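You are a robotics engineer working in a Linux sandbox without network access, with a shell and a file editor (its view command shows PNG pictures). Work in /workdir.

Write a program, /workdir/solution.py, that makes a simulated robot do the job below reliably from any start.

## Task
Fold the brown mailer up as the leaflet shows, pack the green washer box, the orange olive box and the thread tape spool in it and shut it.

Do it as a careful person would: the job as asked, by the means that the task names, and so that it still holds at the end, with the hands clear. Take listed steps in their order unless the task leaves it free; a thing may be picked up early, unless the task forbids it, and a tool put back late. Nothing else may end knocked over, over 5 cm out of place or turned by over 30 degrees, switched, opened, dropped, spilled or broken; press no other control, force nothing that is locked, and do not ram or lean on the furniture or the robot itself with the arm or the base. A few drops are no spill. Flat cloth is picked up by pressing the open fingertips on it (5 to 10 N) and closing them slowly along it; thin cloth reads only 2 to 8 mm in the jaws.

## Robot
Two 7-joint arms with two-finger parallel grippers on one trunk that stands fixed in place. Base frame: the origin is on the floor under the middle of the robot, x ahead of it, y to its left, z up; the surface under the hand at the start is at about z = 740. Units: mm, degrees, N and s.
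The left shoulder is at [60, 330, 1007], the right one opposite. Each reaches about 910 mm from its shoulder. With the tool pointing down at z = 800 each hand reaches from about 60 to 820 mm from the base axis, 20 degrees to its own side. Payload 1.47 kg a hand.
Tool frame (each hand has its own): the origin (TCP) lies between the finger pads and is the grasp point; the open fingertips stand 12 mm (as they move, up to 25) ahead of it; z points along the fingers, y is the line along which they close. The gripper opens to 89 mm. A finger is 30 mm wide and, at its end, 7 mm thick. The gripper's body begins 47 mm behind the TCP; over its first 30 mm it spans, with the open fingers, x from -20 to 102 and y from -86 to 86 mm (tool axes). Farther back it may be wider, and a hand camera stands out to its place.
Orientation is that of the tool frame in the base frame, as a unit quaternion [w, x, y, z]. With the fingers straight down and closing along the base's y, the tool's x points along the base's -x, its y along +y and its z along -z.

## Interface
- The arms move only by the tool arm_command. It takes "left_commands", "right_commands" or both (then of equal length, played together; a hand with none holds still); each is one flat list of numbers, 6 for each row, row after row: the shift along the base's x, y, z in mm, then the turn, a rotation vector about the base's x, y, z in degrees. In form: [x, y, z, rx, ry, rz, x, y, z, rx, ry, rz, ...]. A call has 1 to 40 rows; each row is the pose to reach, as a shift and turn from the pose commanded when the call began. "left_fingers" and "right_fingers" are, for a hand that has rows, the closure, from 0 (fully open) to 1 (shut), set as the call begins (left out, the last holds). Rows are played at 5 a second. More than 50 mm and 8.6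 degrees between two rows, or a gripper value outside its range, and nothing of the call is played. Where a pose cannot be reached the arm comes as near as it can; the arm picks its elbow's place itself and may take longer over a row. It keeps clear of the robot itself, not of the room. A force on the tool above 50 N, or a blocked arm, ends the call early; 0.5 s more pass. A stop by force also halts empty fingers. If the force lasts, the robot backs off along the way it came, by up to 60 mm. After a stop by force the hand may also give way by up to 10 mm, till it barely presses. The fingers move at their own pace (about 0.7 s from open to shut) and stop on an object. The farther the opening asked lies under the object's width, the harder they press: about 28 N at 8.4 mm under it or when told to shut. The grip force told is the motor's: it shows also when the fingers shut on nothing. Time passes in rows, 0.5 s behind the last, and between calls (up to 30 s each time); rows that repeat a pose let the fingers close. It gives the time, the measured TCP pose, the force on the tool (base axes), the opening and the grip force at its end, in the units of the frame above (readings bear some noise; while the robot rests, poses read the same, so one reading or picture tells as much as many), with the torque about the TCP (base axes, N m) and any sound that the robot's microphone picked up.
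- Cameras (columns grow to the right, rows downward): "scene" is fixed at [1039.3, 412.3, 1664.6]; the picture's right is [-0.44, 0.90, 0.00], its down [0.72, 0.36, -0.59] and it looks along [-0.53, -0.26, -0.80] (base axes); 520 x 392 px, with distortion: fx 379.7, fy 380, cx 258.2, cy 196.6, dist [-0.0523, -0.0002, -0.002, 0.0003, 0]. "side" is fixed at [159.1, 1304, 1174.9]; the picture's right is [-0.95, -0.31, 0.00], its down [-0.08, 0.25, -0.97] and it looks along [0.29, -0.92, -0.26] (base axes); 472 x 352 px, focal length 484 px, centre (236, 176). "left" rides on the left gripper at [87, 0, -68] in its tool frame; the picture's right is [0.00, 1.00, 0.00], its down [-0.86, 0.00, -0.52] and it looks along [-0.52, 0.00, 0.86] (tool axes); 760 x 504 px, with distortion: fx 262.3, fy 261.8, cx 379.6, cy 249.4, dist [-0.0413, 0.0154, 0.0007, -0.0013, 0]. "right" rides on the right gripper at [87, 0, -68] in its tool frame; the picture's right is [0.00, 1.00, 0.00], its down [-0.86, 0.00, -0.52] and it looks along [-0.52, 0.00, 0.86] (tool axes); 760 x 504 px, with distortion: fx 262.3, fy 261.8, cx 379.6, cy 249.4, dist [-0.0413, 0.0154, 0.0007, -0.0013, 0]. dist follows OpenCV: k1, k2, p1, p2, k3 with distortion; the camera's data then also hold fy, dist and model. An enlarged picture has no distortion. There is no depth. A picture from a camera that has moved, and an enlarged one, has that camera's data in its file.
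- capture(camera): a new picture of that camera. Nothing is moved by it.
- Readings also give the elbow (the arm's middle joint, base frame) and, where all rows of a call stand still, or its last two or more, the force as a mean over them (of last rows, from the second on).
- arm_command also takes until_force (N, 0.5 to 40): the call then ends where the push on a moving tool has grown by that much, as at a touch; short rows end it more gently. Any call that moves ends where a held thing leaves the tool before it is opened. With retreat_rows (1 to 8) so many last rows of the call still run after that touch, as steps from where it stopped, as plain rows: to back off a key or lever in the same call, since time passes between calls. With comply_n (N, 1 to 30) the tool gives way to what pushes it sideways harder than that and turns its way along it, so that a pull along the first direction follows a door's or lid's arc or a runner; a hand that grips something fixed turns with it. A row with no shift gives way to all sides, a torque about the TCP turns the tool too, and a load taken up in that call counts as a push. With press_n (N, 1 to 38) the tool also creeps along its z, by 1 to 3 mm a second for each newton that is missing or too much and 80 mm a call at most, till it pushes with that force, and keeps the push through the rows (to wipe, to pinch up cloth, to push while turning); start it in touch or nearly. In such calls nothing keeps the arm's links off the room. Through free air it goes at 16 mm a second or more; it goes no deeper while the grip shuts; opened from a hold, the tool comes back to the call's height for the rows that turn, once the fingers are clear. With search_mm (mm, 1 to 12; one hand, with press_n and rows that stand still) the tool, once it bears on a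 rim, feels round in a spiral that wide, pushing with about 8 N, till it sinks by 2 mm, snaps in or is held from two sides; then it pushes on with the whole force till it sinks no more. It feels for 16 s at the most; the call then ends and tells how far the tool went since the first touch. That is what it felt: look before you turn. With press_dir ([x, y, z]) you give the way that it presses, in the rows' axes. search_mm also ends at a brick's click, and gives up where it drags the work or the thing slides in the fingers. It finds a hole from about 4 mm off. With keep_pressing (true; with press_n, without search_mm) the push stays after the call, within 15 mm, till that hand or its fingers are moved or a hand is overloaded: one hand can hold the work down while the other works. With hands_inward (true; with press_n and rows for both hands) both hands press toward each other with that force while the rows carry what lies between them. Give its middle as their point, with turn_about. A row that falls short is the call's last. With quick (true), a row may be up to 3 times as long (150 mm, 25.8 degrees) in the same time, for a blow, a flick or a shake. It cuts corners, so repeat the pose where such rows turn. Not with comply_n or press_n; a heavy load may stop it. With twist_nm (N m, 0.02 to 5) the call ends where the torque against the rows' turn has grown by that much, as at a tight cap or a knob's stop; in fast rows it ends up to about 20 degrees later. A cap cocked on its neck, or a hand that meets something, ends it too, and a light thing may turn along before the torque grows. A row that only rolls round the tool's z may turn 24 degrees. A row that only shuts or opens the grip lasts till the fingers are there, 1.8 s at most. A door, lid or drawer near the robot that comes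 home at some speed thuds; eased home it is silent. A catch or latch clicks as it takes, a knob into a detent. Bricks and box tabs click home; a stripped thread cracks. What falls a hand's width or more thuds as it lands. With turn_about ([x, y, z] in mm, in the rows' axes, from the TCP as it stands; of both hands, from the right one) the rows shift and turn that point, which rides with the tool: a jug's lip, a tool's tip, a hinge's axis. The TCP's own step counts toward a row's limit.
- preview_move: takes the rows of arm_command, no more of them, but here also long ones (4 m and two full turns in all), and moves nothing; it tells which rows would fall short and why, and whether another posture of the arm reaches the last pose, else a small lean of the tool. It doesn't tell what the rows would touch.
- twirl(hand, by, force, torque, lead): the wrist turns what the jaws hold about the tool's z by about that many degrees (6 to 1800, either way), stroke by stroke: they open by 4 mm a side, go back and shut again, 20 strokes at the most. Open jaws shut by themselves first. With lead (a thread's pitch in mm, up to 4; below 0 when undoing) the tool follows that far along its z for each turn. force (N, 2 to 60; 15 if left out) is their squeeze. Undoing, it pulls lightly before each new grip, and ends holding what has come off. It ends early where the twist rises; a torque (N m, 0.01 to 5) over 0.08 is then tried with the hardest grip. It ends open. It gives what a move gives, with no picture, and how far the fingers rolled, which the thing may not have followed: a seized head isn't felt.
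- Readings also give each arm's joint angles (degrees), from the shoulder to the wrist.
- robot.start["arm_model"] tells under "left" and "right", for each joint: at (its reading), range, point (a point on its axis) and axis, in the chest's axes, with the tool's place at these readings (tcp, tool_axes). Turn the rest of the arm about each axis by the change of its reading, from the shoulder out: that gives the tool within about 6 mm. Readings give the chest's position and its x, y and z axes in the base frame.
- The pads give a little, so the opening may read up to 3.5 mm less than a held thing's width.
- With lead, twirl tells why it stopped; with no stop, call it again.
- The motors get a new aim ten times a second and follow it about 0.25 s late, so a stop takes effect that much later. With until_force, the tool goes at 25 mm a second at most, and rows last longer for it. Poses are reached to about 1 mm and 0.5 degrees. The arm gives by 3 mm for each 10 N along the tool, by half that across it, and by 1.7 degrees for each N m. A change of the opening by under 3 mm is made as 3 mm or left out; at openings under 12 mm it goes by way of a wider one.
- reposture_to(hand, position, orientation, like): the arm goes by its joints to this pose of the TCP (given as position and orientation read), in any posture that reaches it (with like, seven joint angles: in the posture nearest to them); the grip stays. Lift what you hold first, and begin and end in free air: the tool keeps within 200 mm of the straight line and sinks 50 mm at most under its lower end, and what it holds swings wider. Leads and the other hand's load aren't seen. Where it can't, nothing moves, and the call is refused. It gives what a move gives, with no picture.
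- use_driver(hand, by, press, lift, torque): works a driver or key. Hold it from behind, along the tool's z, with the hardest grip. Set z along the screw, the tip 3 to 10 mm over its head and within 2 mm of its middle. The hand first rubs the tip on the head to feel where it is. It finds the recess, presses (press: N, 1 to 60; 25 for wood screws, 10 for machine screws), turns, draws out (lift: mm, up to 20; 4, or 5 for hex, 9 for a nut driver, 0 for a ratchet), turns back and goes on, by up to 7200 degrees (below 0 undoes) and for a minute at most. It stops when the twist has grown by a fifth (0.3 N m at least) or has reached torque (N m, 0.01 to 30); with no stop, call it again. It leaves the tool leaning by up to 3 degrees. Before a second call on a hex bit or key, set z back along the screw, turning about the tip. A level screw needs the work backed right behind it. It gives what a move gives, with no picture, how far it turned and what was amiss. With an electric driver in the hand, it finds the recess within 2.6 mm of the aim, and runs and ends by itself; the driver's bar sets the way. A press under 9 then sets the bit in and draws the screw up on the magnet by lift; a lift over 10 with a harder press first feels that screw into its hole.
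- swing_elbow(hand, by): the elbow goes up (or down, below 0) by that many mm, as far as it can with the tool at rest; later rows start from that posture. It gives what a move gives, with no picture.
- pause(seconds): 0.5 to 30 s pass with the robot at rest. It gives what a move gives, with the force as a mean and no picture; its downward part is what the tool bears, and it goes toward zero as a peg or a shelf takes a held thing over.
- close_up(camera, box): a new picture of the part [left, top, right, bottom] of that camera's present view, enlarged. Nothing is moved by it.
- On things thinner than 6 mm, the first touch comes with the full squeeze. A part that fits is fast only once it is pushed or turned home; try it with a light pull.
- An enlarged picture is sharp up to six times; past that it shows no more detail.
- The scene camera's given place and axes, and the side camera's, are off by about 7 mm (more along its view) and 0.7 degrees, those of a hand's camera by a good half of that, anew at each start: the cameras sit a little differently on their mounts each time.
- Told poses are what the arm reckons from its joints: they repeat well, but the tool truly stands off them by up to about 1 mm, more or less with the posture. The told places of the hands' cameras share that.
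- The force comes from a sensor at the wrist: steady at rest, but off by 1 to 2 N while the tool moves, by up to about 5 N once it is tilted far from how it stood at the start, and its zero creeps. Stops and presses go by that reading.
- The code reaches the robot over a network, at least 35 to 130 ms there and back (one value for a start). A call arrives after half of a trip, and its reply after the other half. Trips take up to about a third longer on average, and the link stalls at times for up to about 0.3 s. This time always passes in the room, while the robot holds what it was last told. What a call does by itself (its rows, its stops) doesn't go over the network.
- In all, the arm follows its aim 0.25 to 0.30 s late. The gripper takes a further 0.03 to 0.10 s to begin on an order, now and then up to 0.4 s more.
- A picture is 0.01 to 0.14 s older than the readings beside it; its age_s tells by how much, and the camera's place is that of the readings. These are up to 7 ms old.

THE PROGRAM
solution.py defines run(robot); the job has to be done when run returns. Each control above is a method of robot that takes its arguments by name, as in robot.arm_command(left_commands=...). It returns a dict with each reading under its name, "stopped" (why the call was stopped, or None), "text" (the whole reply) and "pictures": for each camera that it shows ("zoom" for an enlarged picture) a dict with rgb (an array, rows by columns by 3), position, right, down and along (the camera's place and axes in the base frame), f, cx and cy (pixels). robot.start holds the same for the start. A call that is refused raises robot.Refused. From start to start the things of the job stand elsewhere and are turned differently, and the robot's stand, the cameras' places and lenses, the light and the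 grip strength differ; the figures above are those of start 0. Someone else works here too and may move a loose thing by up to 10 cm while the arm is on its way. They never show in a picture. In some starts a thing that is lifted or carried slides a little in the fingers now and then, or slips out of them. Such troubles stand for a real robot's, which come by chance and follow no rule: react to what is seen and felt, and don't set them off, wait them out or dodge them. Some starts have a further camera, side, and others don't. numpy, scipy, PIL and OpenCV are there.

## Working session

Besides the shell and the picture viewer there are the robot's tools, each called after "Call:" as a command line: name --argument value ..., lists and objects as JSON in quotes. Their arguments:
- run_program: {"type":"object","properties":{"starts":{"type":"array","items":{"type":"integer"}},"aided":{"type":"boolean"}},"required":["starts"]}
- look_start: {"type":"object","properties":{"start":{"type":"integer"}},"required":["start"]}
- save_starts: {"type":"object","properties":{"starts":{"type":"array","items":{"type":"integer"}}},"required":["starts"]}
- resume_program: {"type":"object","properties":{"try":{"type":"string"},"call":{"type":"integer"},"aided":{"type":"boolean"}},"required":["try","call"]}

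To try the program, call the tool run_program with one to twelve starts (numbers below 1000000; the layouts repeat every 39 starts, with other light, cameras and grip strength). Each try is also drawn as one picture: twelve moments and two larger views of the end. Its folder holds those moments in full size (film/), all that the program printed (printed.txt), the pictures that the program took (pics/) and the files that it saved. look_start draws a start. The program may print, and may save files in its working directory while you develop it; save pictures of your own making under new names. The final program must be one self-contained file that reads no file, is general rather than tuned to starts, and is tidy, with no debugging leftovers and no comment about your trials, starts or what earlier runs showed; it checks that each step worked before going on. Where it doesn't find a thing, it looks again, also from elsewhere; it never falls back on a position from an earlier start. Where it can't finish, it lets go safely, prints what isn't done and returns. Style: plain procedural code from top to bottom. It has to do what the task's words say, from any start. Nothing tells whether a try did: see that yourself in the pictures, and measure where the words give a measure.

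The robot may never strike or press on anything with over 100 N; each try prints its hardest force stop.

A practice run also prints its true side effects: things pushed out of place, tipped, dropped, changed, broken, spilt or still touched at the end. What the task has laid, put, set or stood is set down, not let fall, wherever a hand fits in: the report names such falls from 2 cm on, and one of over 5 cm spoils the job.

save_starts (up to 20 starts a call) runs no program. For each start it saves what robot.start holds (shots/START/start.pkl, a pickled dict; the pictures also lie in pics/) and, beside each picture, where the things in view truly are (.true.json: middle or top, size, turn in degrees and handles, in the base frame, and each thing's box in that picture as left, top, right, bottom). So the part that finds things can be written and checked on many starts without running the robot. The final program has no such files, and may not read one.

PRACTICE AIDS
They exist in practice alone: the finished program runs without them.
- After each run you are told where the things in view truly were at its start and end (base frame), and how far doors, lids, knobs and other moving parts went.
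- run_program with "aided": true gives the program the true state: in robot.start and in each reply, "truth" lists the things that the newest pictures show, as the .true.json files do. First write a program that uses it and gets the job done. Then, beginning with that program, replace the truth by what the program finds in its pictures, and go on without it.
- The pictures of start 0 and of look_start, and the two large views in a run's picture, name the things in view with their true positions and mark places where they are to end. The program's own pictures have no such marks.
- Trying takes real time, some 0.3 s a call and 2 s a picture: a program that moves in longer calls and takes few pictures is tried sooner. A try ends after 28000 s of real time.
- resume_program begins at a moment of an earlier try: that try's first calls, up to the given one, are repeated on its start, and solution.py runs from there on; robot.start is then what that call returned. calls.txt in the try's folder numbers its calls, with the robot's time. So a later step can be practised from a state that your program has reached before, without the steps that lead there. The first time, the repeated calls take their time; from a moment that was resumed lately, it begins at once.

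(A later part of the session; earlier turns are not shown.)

```bash
cd /workdir && sed -n 1,480p solution.py
```

```text
"""Folds the brown mailer, packs the three things in it and shuts it.

The flat blank is steered to the table's edge, where a finger gets under it. Its walls, ears and side
walls are folded in the leaflet's order, the things are set in, and the wings, tuck flap and lid close it.
All places come from the hands' cameras, by fitting a model of the blank and its creases to their pictures.
"""
import cv2
import numpy as np
from scipy.optimize import least_squares
from scipy.spatial.transform import Rotation

HANDS = ('left', 'right')
SIGN = {'left': -1, 'right': 1}
OTHER = {'left': 'right', 'right': 'left'}
X, Y, Z = np.eye(3)
TABLE = 740.0
CARD = 3.0

# The flat blank, about the middle of its base, x to its right and y toward the lid.
# A crease: the panel it hangs on, its outward direction and its distance from the middle.
CREASES = {'front wall': ('base', -Y, 56.5), 'back wall': ('base', Y, 56.5),
           'lid': ('back wall', Y, 125.6), 'tuck flap': ('lid', Y, 235.0)}
OUTLINES = {'base': [(-93.3, -56.5), (93.3, -56.5), (93.3, 56.5), (-93.3, 56.5)],
            'front wall': [(-90, -125.3), (90, -125.3), (90, -56.5), (-90, -56.5)],
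            'back wall': [(-90, 56.5), (90, 56.5), (90, 125.6), (-90, 125.6)],
            'lid': [(-82, 125.6), (82, 125.6), (82, 235), (-82, 235)],
            'tuck flap': [(-76, 235), (76, 235), (76, 286), (65, 297), (-65, 297), (-76, 286)]}
EAR = [(90, 59.6), (137.5, 59.6), (141.5, 63.5), (141.5, 108.4), (117.3, 121.9), (90, 123.6)]
WING = [(82, 128), (100.8, 133.6), (117, 145.4), (130.8, 160.6), (141, 175), (141, 207.4), (82, 228.4)]
for side, sign in SIGN.items():
    for part, parent, at, outline in (
            ('front ear', 'front wall', 90.0, [(x, -y) for x, y in EAR]),
            ('back ear', 'back wall', 90.0, EAR),
            ('outer wall', 'base', 93.3, [(93.3, -58), (162.4, -58), (162.4, 58), (93.3, 58)]),
            ('wall top', f'{side} outer wall', 162.4, [(162.4, -56), (169.1, -54), (169.1, 54), (162.4, 56)]),
            ('inner wall', f'{side} wall top', 169.1, [(169.1, -54), (237.5, -51), (237.5, 51), (169.1, 54)]),
            ('lid wing', 'lid', 82.0, WING)):
        CREASES[f'{side} {part}'] = parent, sign * X, at
        OUTLINES[f'{side} {part}'] = [(sign * x, y) for x, y in outline]

PIVOT = np.array([0, 55.0, 0])

# The things to pack: their length and width, and which of these the jaws span when packing.
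THINGS = {'green washer box': (62, 40), 'orange olive box': (56, 42), 'thread tape spool': (52, 52)}
SPANS = {'green washer box': 62, 'orange olive box': 42, 'thread tape spool': 52}
# Each is lowered at one place of the mailer and set down at the next; the hand leans clear of the lid and tilts clear of the side wall.
PLACES = {'green washer box': [(12, 27), (12, 32)], 'orange olive box': [(-42, -19), (-44, -14)], 'thread tape spool': [(23, -23), (23, -18)]}
LEANS = {'green washer box': (11, 0), 'orange olive box': (0, 15), 'thread tape spool': (0, -7)}
THING_HEIGHT = 16.0

SHOULDERS = {hand: np.array([60, -330 * sign, 1007.0]) for hand, sign in SIGN.items()}
LINKS = np.array([[0, 0, 0], [0, 0, 0], [0, 0, 293], [52.5, 0, 0], [-77.5, 0, 342.5], [0, 0, 0], [-76, 0, 97], [0, 0, 150]])
LIMITS = np.array([[-175, 175], [-116, 118], [-175, 175], [-3, 181], [-175, 175], [-95, 178], [-175, 175]])

CELL = 3.0
GRID = np.dstack(np.meshgrid(np.arange(150, 1000, CELL), np.arange(-750, 750, CELL), indexing='ij'))
RING = np.uint8(np.abs(np.hypot(*np.mgrid[-7:8, -7:8]) * CELL - 19) < 1.6)

state = {}
things = {}
aim = {}
fold = {}


class Failed(Exception):
    pass


# ---------------------------------------------------------------- geometry

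def sin(a):
    return np.sin(np.radians(a))


def cos(a):
    return np.cos(np.radians(a))


def wrap(angle):
    return (angle + 180) % 360 - 180


def heading(v):
    return np.degrees(np.arctan2(v[1], v[0]))


def unit(v):
    return np.asarray(v, float) / np.linalg.norm(v)


def rot(v):
    return cv2.Rodrigues(np.radians(np.asarray(v, float)))[0]


def rotvec(R):
    return Rotation.from_matrix(R).as_rotvec(degrees=True)


def pose(p, R=np.eye(3)):
    T = np.eye(4)
    T[:3, :3], T[:3, 3] = R, p
    return T


def lying(x, y, yaw, z=TABLE + CARD / 2):
    return pose([x, y, z], rot(Z * yaw))


def place_of(T):
    return np.array([T[0, 3], T[1, 3], heading(T[:3, 0])])


def apply(T, points):
    return np.asarray(points, float) @ T[:3, :3].T + T[:3, 3]


def turn_about(point, v):
    R = rot(v)
    return pose(point - R @ point, R)


def apart(A, B):
    """The distance and the angle between two poses."""
    return np.array([np.linalg.norm(B[:3, 3] - A[:3, 3]), np.linalg.norm(rotvec(B[:3, :3] @ A[:3, :3].T))])


def between(A, B, t):
    return pose(A[:3, 3] + (B[:3, 3] - A[:3, 3]) * t, rot(rotvec(B[:3, :3] @ A[:3, :3].T) * t) @ A[:3, :3])


def panel(name, angles={}, mailer=None):
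    """Takes flat-blank coordinates of a panel to the base frame."""
    if name == 'base':
        return state['mailer'] if mailer is None else mailer
    parent, out, at = CREASES[name]
    return panel(parent, angles, mailer) @ turn_about(out * at, np.cross(out, Z) * angles.get(name, fold[name]))


def tool(point, z, x, ahead=0.0):
    """The tool pose that points along z, its camera toward x, with the point that far ahead of the TCP."""
    z = unit(z)
    x = unit(x - z * (x @ z))
    return pose(np.asarray(point, float) - ahead * z, np.column_stack([x, np.cross(z, x), z]))


def on(name, point, z, x, angles={}, ahead=0.0):
    """A tool pose given in a panel's flat coordinates."""
    return panel(name, angles) @ tool(point, z, x, ahead)


def twist(hand, T):
    """How far a hand that points down has its camera turned from straight away from its shoulder."""
    return SIGN[hand] * wrap(heading(T[:3, 0]) - heading(T[:3, 3] - SHOULDERS[hand]))


def tips(opening):
    """How far the fingertips stand ahead of the TCP."""
    return 12 + 55 * (np.sqrt(1 - (opening / 110 - 0.15) ** 2) - 0.752)


def joints_for(hand, T, elbow=0.0, seeds=None):
    """Joint angles that reach a pose, and their margin to the limits."""
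    best = None
    for seed in seeds or [[35, 15, elbow, 100, 0, 65, roll] for roll in (0, 120, -120)]:
        q = np.array(seed, float)
        for _ in range(60):
            p, R, axes, points = SHOULDERS[hand], np.eye(3), [], []
            for i in range(7):
                p, axis = p + R @ LINKS[i], Y if i % 2 else Z * SIGN[hand]
                axes.append(R @ axis)
                points.append(p)
                R = R @ rot(axis * q[i])
            p = p + R @ LINKS[7]
            error = np.r_[(T[:3, 3] - p) / 300, np.radians(rotvec(T[:3, :3] @ (R * [-1, -1, 1]).T))]
            if np.linalg.norm(error) < 1e-4:
                break
            J = np.hstack([np.cross(axes, p - np.array(points)) / 300, axes]).T
            J[:, 2] = 0
            step = np.degrees(J.T @ np.linalg.solve(J @ J.T + 1e-3 * np.eye(6), error))
            q += step * min(1, 25 / np.abs(step).max())
        q[[0, 4, 6]] = wrap(q[[0, 4, 6]])
        margin = min((q - LIMITS[:, 0]).min(), (LIMITS[:, 1] - q).min()) - 1000 * np.linalg.norm(error)
        if best is None or margin > best[1]:
            best = q, margin
        if margin > 10:
            break
    return best


def within_reach(hand, T):
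    """The pose, drawn toward the shoulder if the arm would have to stretch for it."""
    wrist = apply(T, -247 * Z) - SHOULDERS[hand]
    excess = np.linalg.norm(wrist[:2]) - 76 - np.sqrt(610 ** 2 - wrist[2] ** 2)
    return pose(-max(0, excess) * unit(wrist * [1, 1, 0])) @ T


# ---------------------------------------------------------------- moving

def where(hand):
    w, x, y, z = state['reply'][hand + '_orientation']
    return pose(state['reply'][hand + '_position'], Rotation.from_quat([x, y, z, w]).as_matrix())


def opening(hand):
    return state['reply'][hand + '_opening']


def force(hand):
    reply = state['reply']
    return np.array(reply.get(hand + '_mean force', reply[hand + '_wrist_force']))


def move(paths, mm=40.0, deg=8.0, jaws={}, rest=0, holding=False, **options):
    """Plays the hands' paths together, that fast a row; jaws are openings. Returns why it stopped, if it did."""
    paths = {h: [aim[h]] + (list(p) if isinstance(p, list) else [p]) for h, p in paths.items()}
    rows = {h: [] for h in paths}
    for i in range(1, max(map(len, paths.values()))):
        legs = {h: (p[min(i, len(p)) - 1], p[min(i, len(p) - 1)]) for h, p in paths.items()}
        count = int(np.ceil(max(max(*apart(A, B) / [mm, deg], 1) for A, B in legs.values()) - 1e-6))
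        for h, (A, B) in legs.items():
            rows[h] += [between(A, B, (k + 1) / count) for k in range(count)]
    rows = {h: r + r[-1:] * rest for h, r in rows.items()}
    while any(rows.values()):
        count = min([40] + [k for h, r in rows.items() for k, T in enumerate(r) if apart(aim[h], T)[1] > 165])
        call = {h + '_fingers': float(np.clip(1 - w / 88.8, 0, 1)) for h, w in jaws.items()}
        for h, r in rows.items():
            call[h + '_commands'] = [round(float(v), 3) for T in r[:count]
                                     for v in (*(T[:3, 3] - aim[h][:3, 3]), *rotvec(T[:3, :3] @ aim[h][:3, :3].T))]
        reply = state['reply'] = state['robot'].arm_command(**call, **options)
        short = 'out of reach' in reply['text']
        far = any((apart(where(h), r[:count][-1]) > [10, 4]).any() for h, r in rows.items())
        why = reply['stopped'] or ('out of reach' if short and far else None)
        state['clicks'] += reply['text'].count('click')
        for h, r in rows.items():
            aim[h] = where(h) if why or short or 'press_n' in options else r[:count][-1]
        if why and 'left the tool' in why and not holding:
            done = max(0, int(why.split('row ')[1].split()[0]) - 2)
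            return move({h: r[done:] for h, r in rows.items()}, **options)
        if why:
            return why
        rows, jaws = {h: r[count:] for h, r in rows.items()}, {}
    return None


def go(paths, **options):
    """A move that has to arrive."""
    why = move(paths, **options)
    if why:
        raise Failed(f'a move was cut short: {why}')


def set_jaws(hand, width):
    go({hand: aim[hand]}, jaws={hand: width}, rest=3)


def shifted(T, x=0.0, y=0.0, z=0.0):
    """A pose, shifted along the mailer's axes."""
    return pose(state['mailer'][:3, :3] @ [x, y, z]) @ T


def swing_to(hand, T, width=None):
    """Goes by the joints to a pose in free air, in a posture that leaves room for what follows."""
    x, y, z, w = Rotation.from_matrix(T[:3, :3]).as_quat().tolist()
    for elbow in (0, 0, 25, -25):
        q = np.clip(joints_for(hand, T, elbow)[0], LIMITS[:, 0], LIMITS[:, 1])
        try:
            reply = state['robot'].reposture_to(hand=hand, position=T[:3, 3].tolist(), orientation=[w, x, y, z], like=q.tolist())
            break
        except state['robot'].Refused:
            move({hand: pose([0, -70 * SIGN[hand], 35]) @ aim[hand]})
    else:
        raise Failed(f'the {hand} hand found no way to its next place')
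    state['reply'] = reply
    aim[hand] = where(hand) if reply['stopped'] else T
    if reply['stopped']:
        raise Failed(f"a swing was cut short: {reply['stopped']}")
    if width is not None and abs(opening(hand) - width) > 1.5:
        set_jaws(hand, width)


def swing_both(poses, width):
    for hand in sorted(HANDS, key=lambda h: -apart(poses[h], aim[OTHER[h]])[0]):
        swing_to(hand, poses[hand])
    go(poses, jaws={h: width for h in HANDS}, rest=3)


def begin(robot):
    state.update(robot=robot, reply=robot.start, clicks=0, packed={}, casts={}, mounts={h: np.zeros(6) for h in HANDS})
    aim.update({h: where(h) for h in HANDS})
    fold.update({name: 0.0 for name in CREASES})


# ---------------------------------------------------------------- seeing

def ramp_up(values, low, high):
    return np.clip((values - low) / (high - low), 0, 1)


def project(view, points, mount=None):
    mount = state['mounts'][view['hand']] if mount is None else mount
    camera = view['pose'] @ pose(mount[:3], rot(mount[3:]))
    local = (np.asarray(points, float) - camera[:3, 3]) @ camera[:3, :3]
    return local[..., :2] / np.maximum(local[..., 2:], 10) * view['focal'] + view['centre']


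def sample(field, pixels):
    pixels = np.asarray(pixels, np.float32)
    return cv2.remap(field, pixels[..., 0], pixels[..., 1], cv2.INTER_LINEAR, borderValue=(np.nan,) * 4)


def from_above(view, field, z=TABLE):
    """A field of the picture laid onto the table's grid."""
    return sample(field, project(view, np.dstack([GRID, np.full(GRID.shape[:2], z)])))


def at_place(grid, place):
    return grid[tuple(np.clip(np.int32((place[:2] - GRID[0, 0]) / CELL), 0, np.array(grid.shape) - 1))]


def view_of(hand, picture):
    """A picture without distortion, with its colours told against the table's."""
    focal, centre = np.array([picture['f'], picture.get('fy', picture['f'])]), np.array([picture['cx'], picture['cy']])
    lens = np.array([[focal[0], 0, centre[0]], [0, focal[1], centre[1]], [0, 0, 1]])
    rgb = cv2.undistort(picture['rgb'], lens, picture.get('dist', np.zeros(5)))
    rgb = cv2.GaussianBlur(rgb.astype(np.float32), (0, 0), 0.7) + 4
    red, green, blue = np.log(rgb).transpose(2, 0, 1)
    hue = np.dstack([red - blue, 2 * green - red - blue, green])
    view = {'hand': hand, 'focal': focal, 'centre': centre,
            'pose': pose(picture['position'], np.column_stack([picture[k] for k in ('right', 'down', 'along')]))}
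    if hand not in state['casts']:
        hues = from_above(view, hue)[(np.abs(GRID - [600, 0]) < [170, 400]).all(2)]
        hues = hues[hues[:, 2] > np.nanmedian(hues[:, 2]) - 0.4]
        state['casts'][hand] = np.median(hues[np.abs(hues[:, 0] - np.percentile(hues[:, 0], 25)) < 0.1], 0)
    warm, verdant, light = cv2.split(np.float32(hue - state['casts'][hand]))
    orange = ramp_up(warm - 3 * verdant, 0.35, 0.6) * ramp_up(warm, 0.3, 0.5)
    card = ramp_up(warm, 0.22, 0.38) * (1 - orange)
    hidden = ramp_up(-light, 0.7, 1.0) * (1 - ramp_up(np.hypot(warm, verdant), 0.25, 0.4))
    around = cv2.medianBlur(np.uint8(np.clip(rgb[::4, ::4, 1], 0, 255)), 31)
    bare = np.float32((np.abs(warm) < 0.15) & (np.abs(verdant) < 0.12) & (light > -0.7))
    view.update({'warm': warm, 'light': light, 'bare': bare, 'card': card, 'hidden': hidden,
                 'brown': rgb[..., 0] - rgb[..., 2] * np.float32(np.exp(state['casts'][hand][0])),
                 'bright': ramp_up(green - np.log(cv2.resize(around, green.shape[::-1]) + np.float32(1)), 0.03, 0.15),
                 'orange olive box': orange,
                 'green washer box': ramp_up(verdant - np.maximum(warm, 0), 0.15, 0.4),
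                 'thread tape spool': ramp_up(-warm, 0.12, 0.3) * ramp_up(-verdant, -0.1, 0)})
    return view


def look(*hands):
    return [view_of(h, state['robot'].capture(camera=h)['pictures'][h]) for h in hands]


def covered(shape, bodies):
    """The part of a picture that these convex bodies, given by their corners' pixels, cover."""
    mask = np.zeros(shape, np.float32)
    for corners in bodies:
        cv2.fillConvexPoly(mask, cv2.convexHull(np.int32(corners * 16)), 1, shift=4)
    return mask


def climb(score, values, steps, rounds):
    """The values near these with the best score, found in ever smaller steps."""
    values, best = np.array(values, float), score(values)
    for scale in 0.5 ** np.arange(rounds):
        better = True
        while better:
            better = False
            for step in np.vstack([np.diag(steps), -np.diag(steps)]) * scale:
                value = score(values + step)
                if value > best:
                    values, best, better = values + step, value, True
    return best, values


def panels_at(values, free):
    """Every panel's pose, for the mailer's place followed by the angles of the free creases."""
    angles, poses = dict(fold, **dict(zip(free, values[3:]))), {'base': lying(*values[:3])}
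    for name, (parent, out, at) in CREASES.items():
        poses[name] = poses[parent] @ turn_about(out * at, np.array([out[1], -out[0], 0]) * angles[name])
    return poses


def slabs(poses):
    return [apply(poses[name], [(x, y, z) for x, y in outline for z in (-CARD / 2, CARD / 2)]) for name, outline in OUTLINES.items()]


def rough_fit(views, guesses, free=()):
    fields = [cv2.resize(2 * v['card'] - 1 + v['hidden'], None, fx=1 / 3, fy=1 / 3, interpolation=cv2.INTER_AREA) for v in views]

    def score(values):
        bodies = slabs(panels_at(values, free))
        corners, cuts = np.vstack(bodies), np.cumsum([len(b) for b in bodies])[:-1]
        return sum((field * covered(field.shape, np.split((project(view, corners) - 1) / 3, cuts))).sum()
                   for view, field in zip(views, fields))

    steps = np.array([16, 16, 8] + [12] * len(free))
    tries = [climb(score, guess, steps * 2, 2) for guess in guesses]
    return climb(score, max(tries, key=lambda t: t[0])[1], steps / 2, 3)[1]


def outline_matches(view, poses, reach):
    """Points on the model's outline, each with its normal in the picture and the card's edge found along it, if any."""
    mask = covered(view['card'].shape, [project(view, body) for body in slabs(poses)])
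    offsets = np.arange(-reach - 3, reach + 3.1, 0.5)
    matches = {}
    for name, outline in OUTLINES.items():
        corners = np.c_[outline, np.zeros(len(outline))]
        sides = [(a + (b - a) * t, unit(b - a)) for a, b in zip(corners, np.roll(corners, -1, 0))
                 for t in (np.arange(np.linalg.norm(b - a) // 6) + 0.5) / (np.linalg.norm(b - a) // 6)]
        points, tangents = np.array(sides).transpose(1, 0, 2)
        pixels, ahead, middle, upper = (project(view, apply(poses[name], p))
                                        for p in (points, points + tangents, corners.mean(0), points + Z))
        normals = (ahead - pixels)[:, ::-1] * [1, -1]
        normals *= np.sign(((pixels - middle) * normals).sum(1, keepdims=True)) / (np.linalg.norm(normals, axis=1, keepdims=True) + 1e-9)
        points[:, 2] = np.sign(((upper - pixels) * normals).sum(1)) * CARD / 2
        pixels = project(view, apply(poses[name], points))
        lines = pixels[:, None] + offsets[:, None] * normals[:, None]
        card, brown = sample(view['card'], lines), sample(view['brown'], lines)
        open_to_view = (sample(mask, lines)[:, offsets > 2].max(1) == 0) & (sample(view['hidden'], lines).mean(1) < 0.2)
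        steps = np.nan_to_num(card[:, :-8] - card[:, 8:]) * ramp_up(brown[:, :-8] - brown[:, 8:], 0, 200) ** 0.3
        found = np.full(len(points), np.nan)
        for i, k in enumerate(np.clip(steps.argmax(1) + 4, 6, len(offsets) - 7)):
            if card[i, k - 6] > 0.6 and card[i, k + 6] < 0.4 and brown[i, k - 6] > brown[i, k + 6]:
                found[i] = offsets[k - 6] - 0.25 + ramp_up(brown[i, k - 6:k + 7], brown[i, k + 6], brown[i, k - 6]).sum() / 2
        matches[name] = tuple(a[open_to_view] for a in (points, normals, (pixels * normals).sum(1) + found))
    return matches


def misses(view, poses, matches, mount=None):
    """How many pixels the model's outline lies outside the edges that were found."""
    points = np.vstack([apply(poses[name], m[0]) for name, m in matches.items()])
    normals, edges = (np.concatenate([m[k] for m in matches.values()]) for k in (1, 2))
    return (project(view, points, mount) * normals).sum(1) - edges


def fine_fit(views, values, free=()):
    """The values that lay the model's outline on the card's edges, and the share of it that meets them."""
    for reach in (8, 4, 3):
        matches = [outline_matches(v, panels_at(values, free), reach) for v in views]

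        def errors(trial):
            poses = panels_at(trial, free)
            return np.concatenate([misses(v, poses, m) for v, m in zip(views, matches)])

        values = least_squares(lambda t: np.r_[np.nan_to_num(errors(t)), (t - values) * 0.1], values, loss='soft_l1', max_nfev=8).x
    return values, (np.abs(errors(values)) < 2).sum() / max(len(errors(values)), 60)


def blank_guesses(views):
    card = np.nan_to_num(np.fmax.reduce([from_above(v, v['card']) for v in views]))
    middle = GRID.reshape(-1, 2)[cv2.GaussianBlur(card, (0, 0), 80 / CELL).argmax()]
    return [(*(middle - rot(Z * yaw)[:2, 1] * 50), yaw) for yaw in range(-180, 180, 45)]


def calibrate():
    """Finds how the hands' cameras sit on their mounts from all pairs of views of the flat blank, and where it lay last."""
    pairs, places = zip(*state['pairs'])
    values = np.r_[state['mounts']['left'], state['mounts']['right'], np.ravel(places)]
    for reach in (10, 6, 3, 3):
        matches = [[outline_matches(v, panels_at(p, ()), reach) for v in views] for views, p in zip(pairs, places)]

        def errors(trial):
            mounts, parts = dict(zip(HANDS, trial[:12].reshape(2, 6))), [trial[:12] / ([3] * 3 + [0.3] * 3 + [3] * 3 + [0.3] * 3)]
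            for views, found, place in zip(pairs, matches, trial[12:].reshape(-1, 3)):
                poses = panels_at(place, ())
                parts += [misses(v, poses, m, mounts[v['hand']]) for v, m in zip(views, found)]
            return np.nan_to_num(np.concatenate(parts))

        values = least_squares(errors, values, loss='soft_l1', max_nfev=8).x
        state['mounts'], places = dict(zip(HANDS, values[:12].reshape(2, 6))), values[12:].reshape(-1, 3)
    pairs = [[{k: v[k] for k in ('hand', 'pose', 'focal', 'centre', 'card', 'brown', 'hidden')} for v in views] for views in pairs]
    state.update(pairs=list(zip(pairs, places)), mailer=lying(*places[-1]))


def find_edge(views):
    """The x of the table's near edge."""
    steps = []
    for view in views:
        rows = np.arange(220, 520.0)
        points = np.dstack([*np.meshgrid(rows, np.arange(-330, 500, 6.0), indexing='ij'), np.full((len(rows), 139), TABLE)])
```

```bash
cd /workdir && sed -n 481,930p solution.py
```

```text
        pixels = project(view, points)
        warm, light = (cv2.blur(sample(view[k], pixels), (3, 1)) for k in ('warm', 'light'))
        step = np.abs(light[6:] - light[:-6]) + 2 * (warm[:-6] - warm[6:])
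        beyond = np.roll(sample(view['bare'], pixels), -12, 0)[3:-3] > 0.5
        steps.append(np.where(beyond & (warm[:-6] < 0.35), np.clip(step, -0.5, 0.5), 0))
    strength = np.nansum(np.hstack(steps), 1)
    return rows[3:-3][np.convolve(strength, np.ones(3), 'same').argmax()]


def map_table(views):
    """Notes where the table is, as far as the work reaches back, and where it is bare."""
    bare, card = (np.nan_to_num(np.fmax.reduce([from_above(v, v[k]) for v in views])) > 0.5 for k in ('bare', 'card'))
    near = np.abs(GRID[..., 0] - state['edge'] - 235) < 235
    parts = cv2.connectedComponents(cv2.morphologyEx(np.uint8((bare | card) & near), cv2.MORPH_OPEN, np.ones((5, 5))))[1]
    largest = np.argwhere(parts == np.bincount(parts[parts > 0]).argmax())
    state['table'] = cv2.erode(covered(bare.shape, [largest[:, ::-1]]), np.ones((9, 15)))
    state['bare'] = bare * state['table']


def thing_score(name, view, place, floor):
    """How well a thing fits there: its sides show its colour, its top that colour or a glare, and it lies free."""
    length, width = THINGS[name]
    turns = np.arange(0, 360, 20)
    shape = np.c_[cos(turns), sin(turns)] if length == width else np.array([[1, 1], [1, -1], [-1, 1], [-1, -1]])
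    top, foot, middle, wide = (project(view, apply(lying(*place, floor + z), np.c_[shape * [length, width] * size, shape[:, 0] * 0]))
                               for z, size in ((THING_HEIGHT, 0.5), (0, 0.5), (THING_HEIGHT, 0.22), (THING_HEIGHT / 2, 0.85)))
    low, high = np.clip([wide.min(0) - 8, wide.max(0) + 8], 0, view['card'].shape[::-1]).astype(int)
    if (high - low < 4).any() or not at_place(state['table'], place):
        return -1.0
    tint, bright, hidden, light = (view[k][low[1]:high[1], low[0]:high[0]] for k in (name, 'bright', 'hidden', 'light'))
    hole, face, body, zone = (covered(tint.shape, [np.vstack(parts) - low]) for parts in ([middle], [top], [top, foot], [top, foot, wide]))
    gain = (body - face) * (3 * tint - 1 + hidden * (1 - tint)) - (zone - body) * tint
    if length == width:
        white = (light * (face - hole)).sum() / ((face - hole).sum() + 1)
        gain += (face - hole) * (0.6 * bright - tint - 2 * ramp_up(white - light, 0.1, 0.4)) + 3 * hole * (ramp_up(white - light, 0.05, 0.4) - 0.3)
    else:
        gain += face * (np.maximum(tint, 0.6 * bright) - 0.15)
    return gain.sum() / max(cv2.contourArea(cv2.convexHull(np.float32(np.vstack([top, foot])))), 100)


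def find_thing(name, views, floor=TABLE):
    """A thing's place (x, y, yaw) on the table or on the mailer's floor, or None."""
    best = 0.0, None
    for view in views:
        tint = np.nan_to_num(from_above(view, view[name], floor + THING_HEIGHT / 2))
        blobs = cv2.GaussianBlur(tint, (0, 0), 14 / CELL) - 2 * cv2.GaussianBlur(tint, (0, 0), 45 / CELL)
        if THINGS[name][0] == THINGS[name][1]:
            light = from_above(view, view['light'], floor + THING_HEIGHT)
            rings = cv2.erode(light, RING) - cv2.GaussianBlur(light, (0, 0), 5 / CELL)
            blobs = np.fmax(blobs, rings)
        blobs *= state['table']
        peaks = np.argwhere((blobs == cv2.dilate(blobs, np.ones((25, 25)))) & (blobs > 0.003))

        def score(place):
            return thing_score(name, view, place, floor)

        for peak in sorted(map(tuple, peaks), key=lambda p: -blobs[p])[:4]:
            guesses = [(*(GRID[peak] + [dx, dy]), yaw) for dx in (-20, 0, 20) for dy in (-20, 0, 20) for yaw in range(0, 180, 30)]
            tries = [climb(score, guess, [8, 8, 16], 4) for guess in sorted(guesses, key=score)[-3:]]
            tries.append(climb(score, max(tries, key=lambda t: t[0])[1] + [0, 0, 90], [8, 8, 16], 4))
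            best = max([best] + tries, key=lambda t: t[0])
    return best[1] if best[0] > (0.42 if THINGS[name][0] == THINGS[name][1] else 0.2) else None


# ---------------------------------------------------------------- looking over the table

def overview_pose(hand, x):
    """The pose in which the hand's camera looks straight down from high up."""
    return tool([x, -SIGN[hand] * 180, 1030], [sin(31), 0, -cos(31)], X)


def overview():
    swing_both({h: overview_pose(h, state['edge'] + 130) for h in HANDS}, 80)
    return look(*HANDS)


def survey():
    """Finds the table's edge, the blank and the things, and with them how the cameras sit."""
    pairs = [[view_of(h, state['reply']['pictures'][h]) for h in HANDS]]
    for hand in sorted(HANDS, key=lambda h: -apart(overview_pose(h, 500), aim[OTHER[h]])[0]):
        swing_to(hand, overview_pose(hand, 500), 80)
        pairs.append(look(*HANDS))
    state['pairs'] = [(views, rough_fit(views, blank_guesses(views))) for views in pairs]
    calibrate()
    state['edge'] = find_edge(pairs[-1])
    views = pairs[0] + pairs[-1]
    map_table(views)
    for name in THINGS:
        things[name] = find_thing(name, views)
    if not find_mailer(pairs[-1]) and not find_mailer(overview()):
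        raise Failed('the flat mailer was not found')


def find_mailer(views, free=()):
    """Updates the mailer's place and the free creases' angles from these views; returns whether it was found."""
    known = np.r_[place_of(state['mailer']), [fold[name] for name in free]]
    values, match = fine_fit(views, rough_fit(views, [known], free), free)
    if match < 0.75:
        guesses = [known + np.r_[dx, dy, turn, np.zeros(len(free))]
                   for dx in (-70, 0, 70) for dy in (-70, 0, 70) for turn in (-30, 0, 30)]
        values, match = max((values, match), fine_fit(views, rough_fit(views, guesses, free), free), key=lambda t: t[1])
    if match > 0.55:
        state['mailer'] = lying(*values[:3])
        fold.update(zip(free, values[3:]))
    return match > 0.55


def viewpoint(hand, turn=0.0):
    """A pose from which the hand's camera sees the whole mailer from the side, or that many degrees toward its front."""
    s = SIGN[hand]
    return state['mailer'] @ turn_about(Z, -s * turn * Z) @ tool([s * 200, -15, 240], [-s * sin(10), 0, -cos(10)], s * X)


def look_at_mailer(hand, *free):
    for turn in (0, 20, -15):
        if apart(aim[hand], viewpoint(hand, turn)).max() > 12:
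            swing_to(hand, viewpoint(hand, turn), 80)
        if find_mailer(look(hand), free):
            return
    raise Failed('the mailer was not found')


# ---------------------------------------------------------------- handling the things

def grasp_pose(name, hand, packing):
    """The best pose to take a thing in, or None; for packing, it is by its ends and leans as in the mailer."""
    x, y, yaw = things[name]
    length, width = THINGS[name]
    outward = unit([x, y, 1007] - SHOULDERS[hand])
    if length == width:
        yaw = heading(outward)
    options = []
    for turn in [t for t in (0, 90, 180, 270) if not packing or SPANS[name] == (length if t % 180 else width)]:
        camera = rot(Z * (yaw + turn))[:, 0]
        for lean in [-LEANS[name][0]] if packing else np.sign(camera @ outward) * np.array([0, 15, 30]):
            T = tool([x, y, TABLE + 4.5 + 12 * sin(abs(lean))], sin(lean) * camera - cos(lean) * Z, camera, tips(width))
            if joints_for(hand, pose(25 * outward) @ T)[1] > 10 and abs(twist(hand, T)) < 150:
                options.append((6 * abs(lean) + abs(twist(hand, T) - 70 * packing) + 50 * (turn % 180 > 0 and length != width), T))
    return min(options, key=lambda option: option[0])[1] if options else None


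def hand_for(name):
    return 'left' if things[name][1] > state['mailer'][1, 3] * 0.3 else 'right'


def rise(hand):
    """Lifts the hand to a height that clears the mailer, and returns that height."""
    safe = TABLE + (130 if fold['front wall'] < 10 else 270)
    if aim[hand][2, 3] < safe - 35:
        go({hand: within_reach(hand, shifted(aim[hand], z=safe - aim[hand][2, 3]))}, mm=48)
    return safe


def look_for(name):
    """Makes sure that a thing's place is known, looking from several places if need be."""
    for x, y in ((130, 0), (190, 130), (40, 170), (210, -40)):
        if things[name] is None:
            for hand in HANDS:
                rise(hand)
            swing_both({h: pose(-SIGN[h] * y * Y) @ overview_pose(h, state['edge'] + x) for h in HANDS}, 80)
            things[name] = find_thing(name, look(*HANDS))
    if things[name] is None:
        raise Failed(f'the {name} was not found')


def pick_up(name, packing):
    """Takes a thing off the table; returns the hand that holds it, or None."""
    look_for(name)
    hand = hand_for(name)
    for attempt in range(4):
        grasp = grasp_pose(name, hand, packing)
        if grasp is None:
            return None
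        hover = shifted(grasp, z=110)
        near = apart(hover, aim[hand]).max()
        if attempt and near < 25:
            break
        if near > 45:
            swing_to(hand, within_reach(hand, shifted(hover, z=max(0, rise(hand) - hover[2, 3]))))
        go({hand: hover}, mm=48, jaws={hand: 86}, rest=2)
        things[name] = find_thing(name, look(hand))
        if things[name] is None:
            return None
    else:
        return None
    across = THINGS[name][int(abs(rot(Z * things[name][2])[:, 1] @ grasp[:3, 1]) > 0.7)]
    go({hand: shifted(grasp, z=22)}, jaws={hand: across + 24})
    if not move({hand: grasp}, mm=5, until_force=8):
        set_jaws(hand, 0)
    if abs(opening(hand) - across + 1) < 5 and not move({hand: shifted(aim[hand], z=35)}, mm=15, holding=True):
        return hand
    set_jaws(hand, across + 24)
    go({hand: hover})
    return None


def set_down(hand, T, play, x=0.0, y=0.0):
    """Lowers what the hand holds till it stands, shifts it and opens the jaws by that play; returns whether it was still held."""
    for step in (5, 2):
        move({hand: shifted(T, z=1)}, mm=step, until_force=6, holding=True, rest=1)
        if opening(hand) < 30:
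            return False
    move({hand: shifted(aim[hand], x, y)}, mm=3, until_force=6, holding=True, rest=1)
    held = opening(hand) > 30
    set_jaws(hand, opening(hand) + play)
    return held


def work_spot(y=0.0, turn=0.0):
    """Where the mailer is folded; the farther off that has to be, the more it is shifted and turned toward a hand."""
    x = max(state['edge'] + 56, 415)
    far = np.interp(x, [415, 490], [0, 1])
    return lying(x, y * far, turn * far - 90)


def stroke_to(target, share):
    """The blank's pose that share of the way to the target; while it is far turned, it keeps near enough to be reached all round."""
    start, end = state['mailer'] @ pose(PIVOT), target @ pose(PIVOT)
    end[0, 3] -= max(0, end[0, 3] - 530) * ramp_up(apart(start, end)[1] * (1 - share), 35, 70)
    return pose(between(start, end, min(1, 3 * share))[:3, 3], between(start, end, share)[:3, :3]) @ pose(-PIVOT)


def room_around(target, but=None):
    """How far each place of the table is from where the blank and the hands will pass, and from the other things."""
    bodies = [apply(stroke_to(target, t), np.c_[outline, np.zeros(len(outline))])
              for t in np.linspace(0, 1, 40) for outline in [*OUTLINES.values(), [(165, 94), (165, -94), (-165, 94), (-165, -94)]]]
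    bodies += [apply(T, [(s * x, y, 0) for x, y in zone for s in (-1, 1)]) for T in (target, work_spot())
               for zone in ([(330, -70), (330, 0)], [(235, -60), (235, 180), (150, 250)])]
    bodies += [place + np.array([[45, 45, 0], [45, -45, 0], [-45, 45, 0], [-45, -45, 0]])
               for name, place in things.items() if but and name != but and place is not None]
    taken = covered(GRID.shape[:2], [(body[:, :2] - GRID[0, 0])[:, ::-1] / CELL for body in bodies])
    return cv2.distanceTransform(np.uint8(taken == 0), cv2.DIST_L2, 5) * CELL


def is_in_the_way(name, target):
    return at_place(room_around(target), things[name]) < 45 or grasp_pose(name, hand_for(name), True) is None


def put_aside(name, target):
    """Moves a thing to a bare place of the table that is out of the way and within easy reach."""
    hand = pick_up(name, packing=False)
    if hand:
        bare = cv2.morphologyEx(np.uint8(state['bare']), cv2.MORPH_CLOSE, np.ones((2, 2)))
        room = np.minimum(room_around(target, name) - 12, cv2.distanceTransform(bare, cv2.DIST_L2, 5) * CELL)
        room[(np.abs(np.linalg.norm(GRID - SHOULDERS[hand][:2], axis=2) - 490) > 140) | (GRID[..., 1] * SIGN[hand] > 0)] = 0
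        room[np.abs(GRID[..., 0] - state['edge'] - 230) > 170] = 0
        spot = GRID.reshape(-1, 2)[(20 * np.minimum(room, 52) - np.linalg.norm(GRID - things[name][:2], axis=2)).argmax()]
        above = pose([*(spot - things[name][:2]), 0]) @ aim[hand]
        if not move({hand: above}, mm=30, holding=True) and set_down(hand, shifted(above, z=-35), 20):
            things[name][:2] = spot
        go({hand: shifted(aim[hand], z=100)}, mm=48, rest=1)
        things[name] = find_thing(name, look(hand))


def clear_the_way(target):
    for name in sorted(THINGS, key=lambda n: 0 if things[n] is None else -abs(things[n][1])):
        for attempt in range(5):
            look_for(name)
            if not is_in_the_way(name, target):
                break
            put_aside(name, target)
        else:
            raise Failed(f'the {name} could not be put aside')


# ---------------------------------------------------------------- laying the blank at the table's edge

def slide_blank(target):
    """Steers the blank toward the target, caught between fingertips that stand in two opposite corners of its outline."""
    path = [stroke_to(target, share) for share in np.linspace(0, 1, 31)]

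    def peg(hand, mailer, way, gap=2.0, height=0.0):
        x, y, facing = way * [SIGN[hand], SIGN[hand], 1]
        return mailer @ tool([x * (148.5 + gap), y * (73 + gap), height - CARD / 2 - 0.8], -Z, facing * Y, tips(0))

    def strain(mailer, way):
        poses = {h: peg(h, mailer, way) for h in HANDS}
        return max(2 - (poses['left'][1, 3] - poses['right'][1, 3]) / 130, *(max(
            abs(np.linalg.norm((T[:3, 3] - SHOULDERS[h])[:2]) - 470) / 245, abs(twist(h, T)) / 155,
            (apply(T, 120 * X)[0] - state['edge']) / 470) for h, T in poses.items()))

    ways = [np.array([x, y, facing]) for x in (1, -1) for y in (1, -1) for facing in (1, -1)]
    strains = np.maximum.accumulate([[strain(mailer, way) for mailer in path] for way in ways], axis=1)
    best = np.argmax((strains < 1).sum(1) - np.minimum(strains[:, -1], 1) / 2 - strains[:, 0] / 4)
    way, path = ways[best], path[:max(2, (strains[best] < 1).sum())]
    swing_both({h: peg(h, path[0], way, 7, 90) for h in HANDS}, 0)
    go({h: peg(h, path[0], way, 7, 12) for h in HANDS}, mm=25)
    if not move({h: peg(h, path[0], way, 7) for h in HANDS}, mm=4, until_force=7, rest=1):
        move({h: [peg(h, mailer, way) for mailer in path] for h in HANDS}, mm=8, deg=2.5, rest=2)
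        state['mailer'] = path[-1]
        go({h: peg(h, path[-1], way, 4, 12) for h in HANDS}, mm=6)
    go({h: shifted(aim[h], z=120) for h in HANDS}, mm=48)


def lies_still():
    """Looks at the blank from both sides, which also tells the cameras' mounts better; returns whether it lies where it did."""
    before = state['mailer']
    swing_both({h: viewpoint(h) for h in HANDS}, 80)
    views = look(*HANDS)
    if not find_mailer(views):
        return False
    state['pairs'].append((views, place_of(state['mailer'])))
    calibrate()
    return (apart(before, state['mailer']) < [8, 3]).all()


def lay_blank():
    """Brings the blank square to the robot, with its front wall over the table's edge."""
    target = lying(state['edge'] + 90, 15, -90)
    clear_the_way(target)
    for attempt in range(12):
        for hand in HANDS:
            rise(hand)
        if not find_mailer(overview()):
            raise Failed('the flat mailer was not found')
        x, y, yaw = place_of(np.linalg.inv(target) @ state['mailer'])
        if abs(x) > 25 or abs(y) > 8 or abs(yaw) > 4:
            slide_blank(target)
        elif lies_still():
            return
    raise Failed("the mailer could not be laid at the table's edge")


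# ---------------------------------------------------------------- front and back wall

def grips(hand, thickness=CARD):
    """Shuts the jaws and tells whether they hold card of that thickness."""
    set_jaws(hand, 0)
    return thickness - 2 < opening(hand) < thickness + 4


def take_hold(hand, what, path, width, *free, thickness=CARD):
    """Comes in along a path and grips the card; while the mailer stands loose, the other hand's camera watches it."""
    loose = not 1 < opening(OTHER[hand]) < 14
    for attempt in range(3):
        if loose or attempt:
            look_at_mailer(OTHER[hand] if loose else hand, *free)
        swing_to(hand, path()[0], width)
        if loose:
            look_at_mailer(OTHER[hand], *free)
        go({hand: path()}, mm=18)
        if grips(hand, thickness):
            return
        set_jaws(hand, width)
        go({hand: path()[::-1]}, mm=18)
    raise Failed(f'the {what} could not be gripped')


def let_go(hand):
    set_jaws(hand, 45)
    go({hand: [shifted(aim[hand], z=75), shifted(aim[hand], x=SIGN[hand] * 150, z=105)]})


def slide_mailer(hand, spot):
    """Slides the mailer over the table with the hand that holds it."""
    go({hand: spot @ np.linalg.inv(state['mailer']) @ aim[hand]}, mm=8, deg=2, rest=1)
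    state['mailer'] = spot


def bear_down(hand, newtons):
    """Lowers the fingertips onto the card and leaves them pressing straight down."""
    go({hand: aim[hand]}, rest=2)
    idle = force(hand)
    if not move({hand: shifted(aim[hand], z=-20)}, mm=2, until_force=3):
        raise Failed('the hand found nothing to press on')
    outward = unit((aim[hand][:3, 3] - SHOULDERS[hand]) * [1, 1, 0])
    error = -newtons * Z
    for _ in range(4):
        go({hand: pose(error * [0.25, 0.25, 0.42] + 0.12 * error[2] * outward) @ aim[hand]}, mm=4, rest=2)
        error = force(hand) - idle - newtons * Z
        if np.linalg.norm(error[:2]) < 2 and abs(error[2]) < 0.2 * newtons:
            break
    go({hand: aim[hand]}, rest=1, press_n=newtons, press_dir=[0, 0, -1], keep_pressing=True)


def front_grip(x, camera, angle=90.0, out=0.0):
    return on('front wall', [x, -116.5, 0], Y, camera * X, {'front wall': angle}, out)


def raise_front():
    """While the left hand holds the back wall down, the right one lifts the rest like a book's cover, then lays the base back.

    Returns whether it worked."""
    def book(angle):
        return state['mailer'] @ turn_about([0, 56.5, 0], -X * angle)

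    def ramp(angle, depth):
        along = np.array([0, cos(max(60, angle)), -sin(max(60, angle))])
        edge = apply(np.linalg.inv(state['mailer']) @ book(angle), [35, -125.3, -CARD / 2])
        return on('base', edge + np.cross(X, along) * 30, along, -X, ahead=tips(60) - depth)

    def gripped(angle, front):
        return book(angle) @ np.linalg.inv(state['mailer']) @ front_grip(35, -1, front)

    laid, hold = state['mailer'], on('base', [-30, 95, 12], [0, -sin(20), -cos(20)], Y, ahead=tips(60))
    swing_to('left', shifted(hold, z=45), 60)
    go({'left': hold})
    bear_down('left', 22)
    swing_to('right', shifted(ramp(0, 15), y=-15, z=80), 60)
    if not find_mailer(look('right')) or (apart(laid, state['mailer']) > [12, 4]).any():
        return False
    go({'right': [shifted(ramp(0, 15), y=-12), ramp(0, 15)]}, mm=15)
    for a, b in ((0, 10), (10, 30), (30, 60)):
        go({'right': [ramp(t, 15 + t / 5) for t in np.linspace(a, b, 6)]}, mm=12, rest=1)
    go({'right': gripped(66, 0)}, jaws={'right': 0}, mm=4, rest=3)
    if opening('right') < 1:
        go({'right': [ramp(t, 15) for t in np.linspace(60, 0, 9)] + [shifted(ramp(0, 15), y=-25)]}, jaws={'right': 60}, mm=15)
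        return False
    move({'right': [gripped(a, 0) for a in np.linspace(66, 90, 5)]}, mm=15)
    go({'right': [gripped(a, 90 - a) for a in np.linspace(74, 50, 4)]}, mm=15)
    go({'left': shifted(aim['left'], z=15)})
    go({'left': [shifted(aim['left'], z=40), shifted(aim['left'], x=-230, z=120)]})
    go({'right': [gripped(a, 90 - a) for a in np.linspace(50, 0, 8)]}, mm=12)
    fold.update({'front wall': 90, 'back wall': 38})
    return True


def crease_walls():
    """Folds both walls well past upright, so that they spring back to nearly that; the back one is turned by a wing."""
    def wing(wall, lid, out=0.0, raised=0.0):
        hinge = state['mailer'] @ turn_about([0, -56.5, 0], X * raised) @ np.linalg.inv(state['mailer'])
        return hinge @ on('lid', [-126, 192, 0], [cos(25), -sin(25), 0], -Y, {'back wall': wall, 'lid': lid}, out)

    slide_mailer('right', work_spot(-20, 8))
    go({'right': [front_grip(35, -1, a) for a in np.linspace(90, 138, 6)]}, mm=12, rest=1)
    go({'right': [front_grip(35, -1, a) for a in np.linspace(138, 50, 10)]}, mm=12)
    fold['front wall'] = 50
    look_at_mailer('left', 'back wall')
    take_hold('left', 'wing', lambda: [wing(fold['back wall'], 0, out) for out in (70, 0)], 45, 'back wall')
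    now = fold['back wall']
    for a, b in ((now, 90), (90, 120), (120, 148)):
        go({'left': [wing(t, np.interp(t, [100, 148], [0, -20]), 0, np.interp(t, [now, now + 25], [0, 2]))
                     for t in np.linspace(a, b, 6)]}, mm=12, rest=2)
    go({'left': [wing(t, -6, 0, 1) for t in np.linspace(135, 76, 8)]}, mm=12)
    set_jaws('left', 45)
    go({'left': wing(76, -6, 80), 'right': [front_grip(35, -1, a) for a in np.linspace(50, 77, 4)]}, mm=20)
    slide_mailer('right', work_spot())
    let_go('right')
    fold.update({'front wall': 72, 'back wall': 62, 'lid': -3})
    look_at_mailer('left', 'front wall', 'back wall', 'lid')
    if min(fold['front wall'], fold['back wall']) < 42:
        raise Failed('the front and back walls do not stay up')


# ---------------------------------------------------------------- ears

def hold_front(hand):
    s = SIGN[hand]
    take_hold(hand, 'front wall', lambda: [front_grip(s * 42, s, min(90, fold['front wall'] + 15), out) for out in (75, 0)],
              60, 'front wall', 'back wall', 'lid')
```

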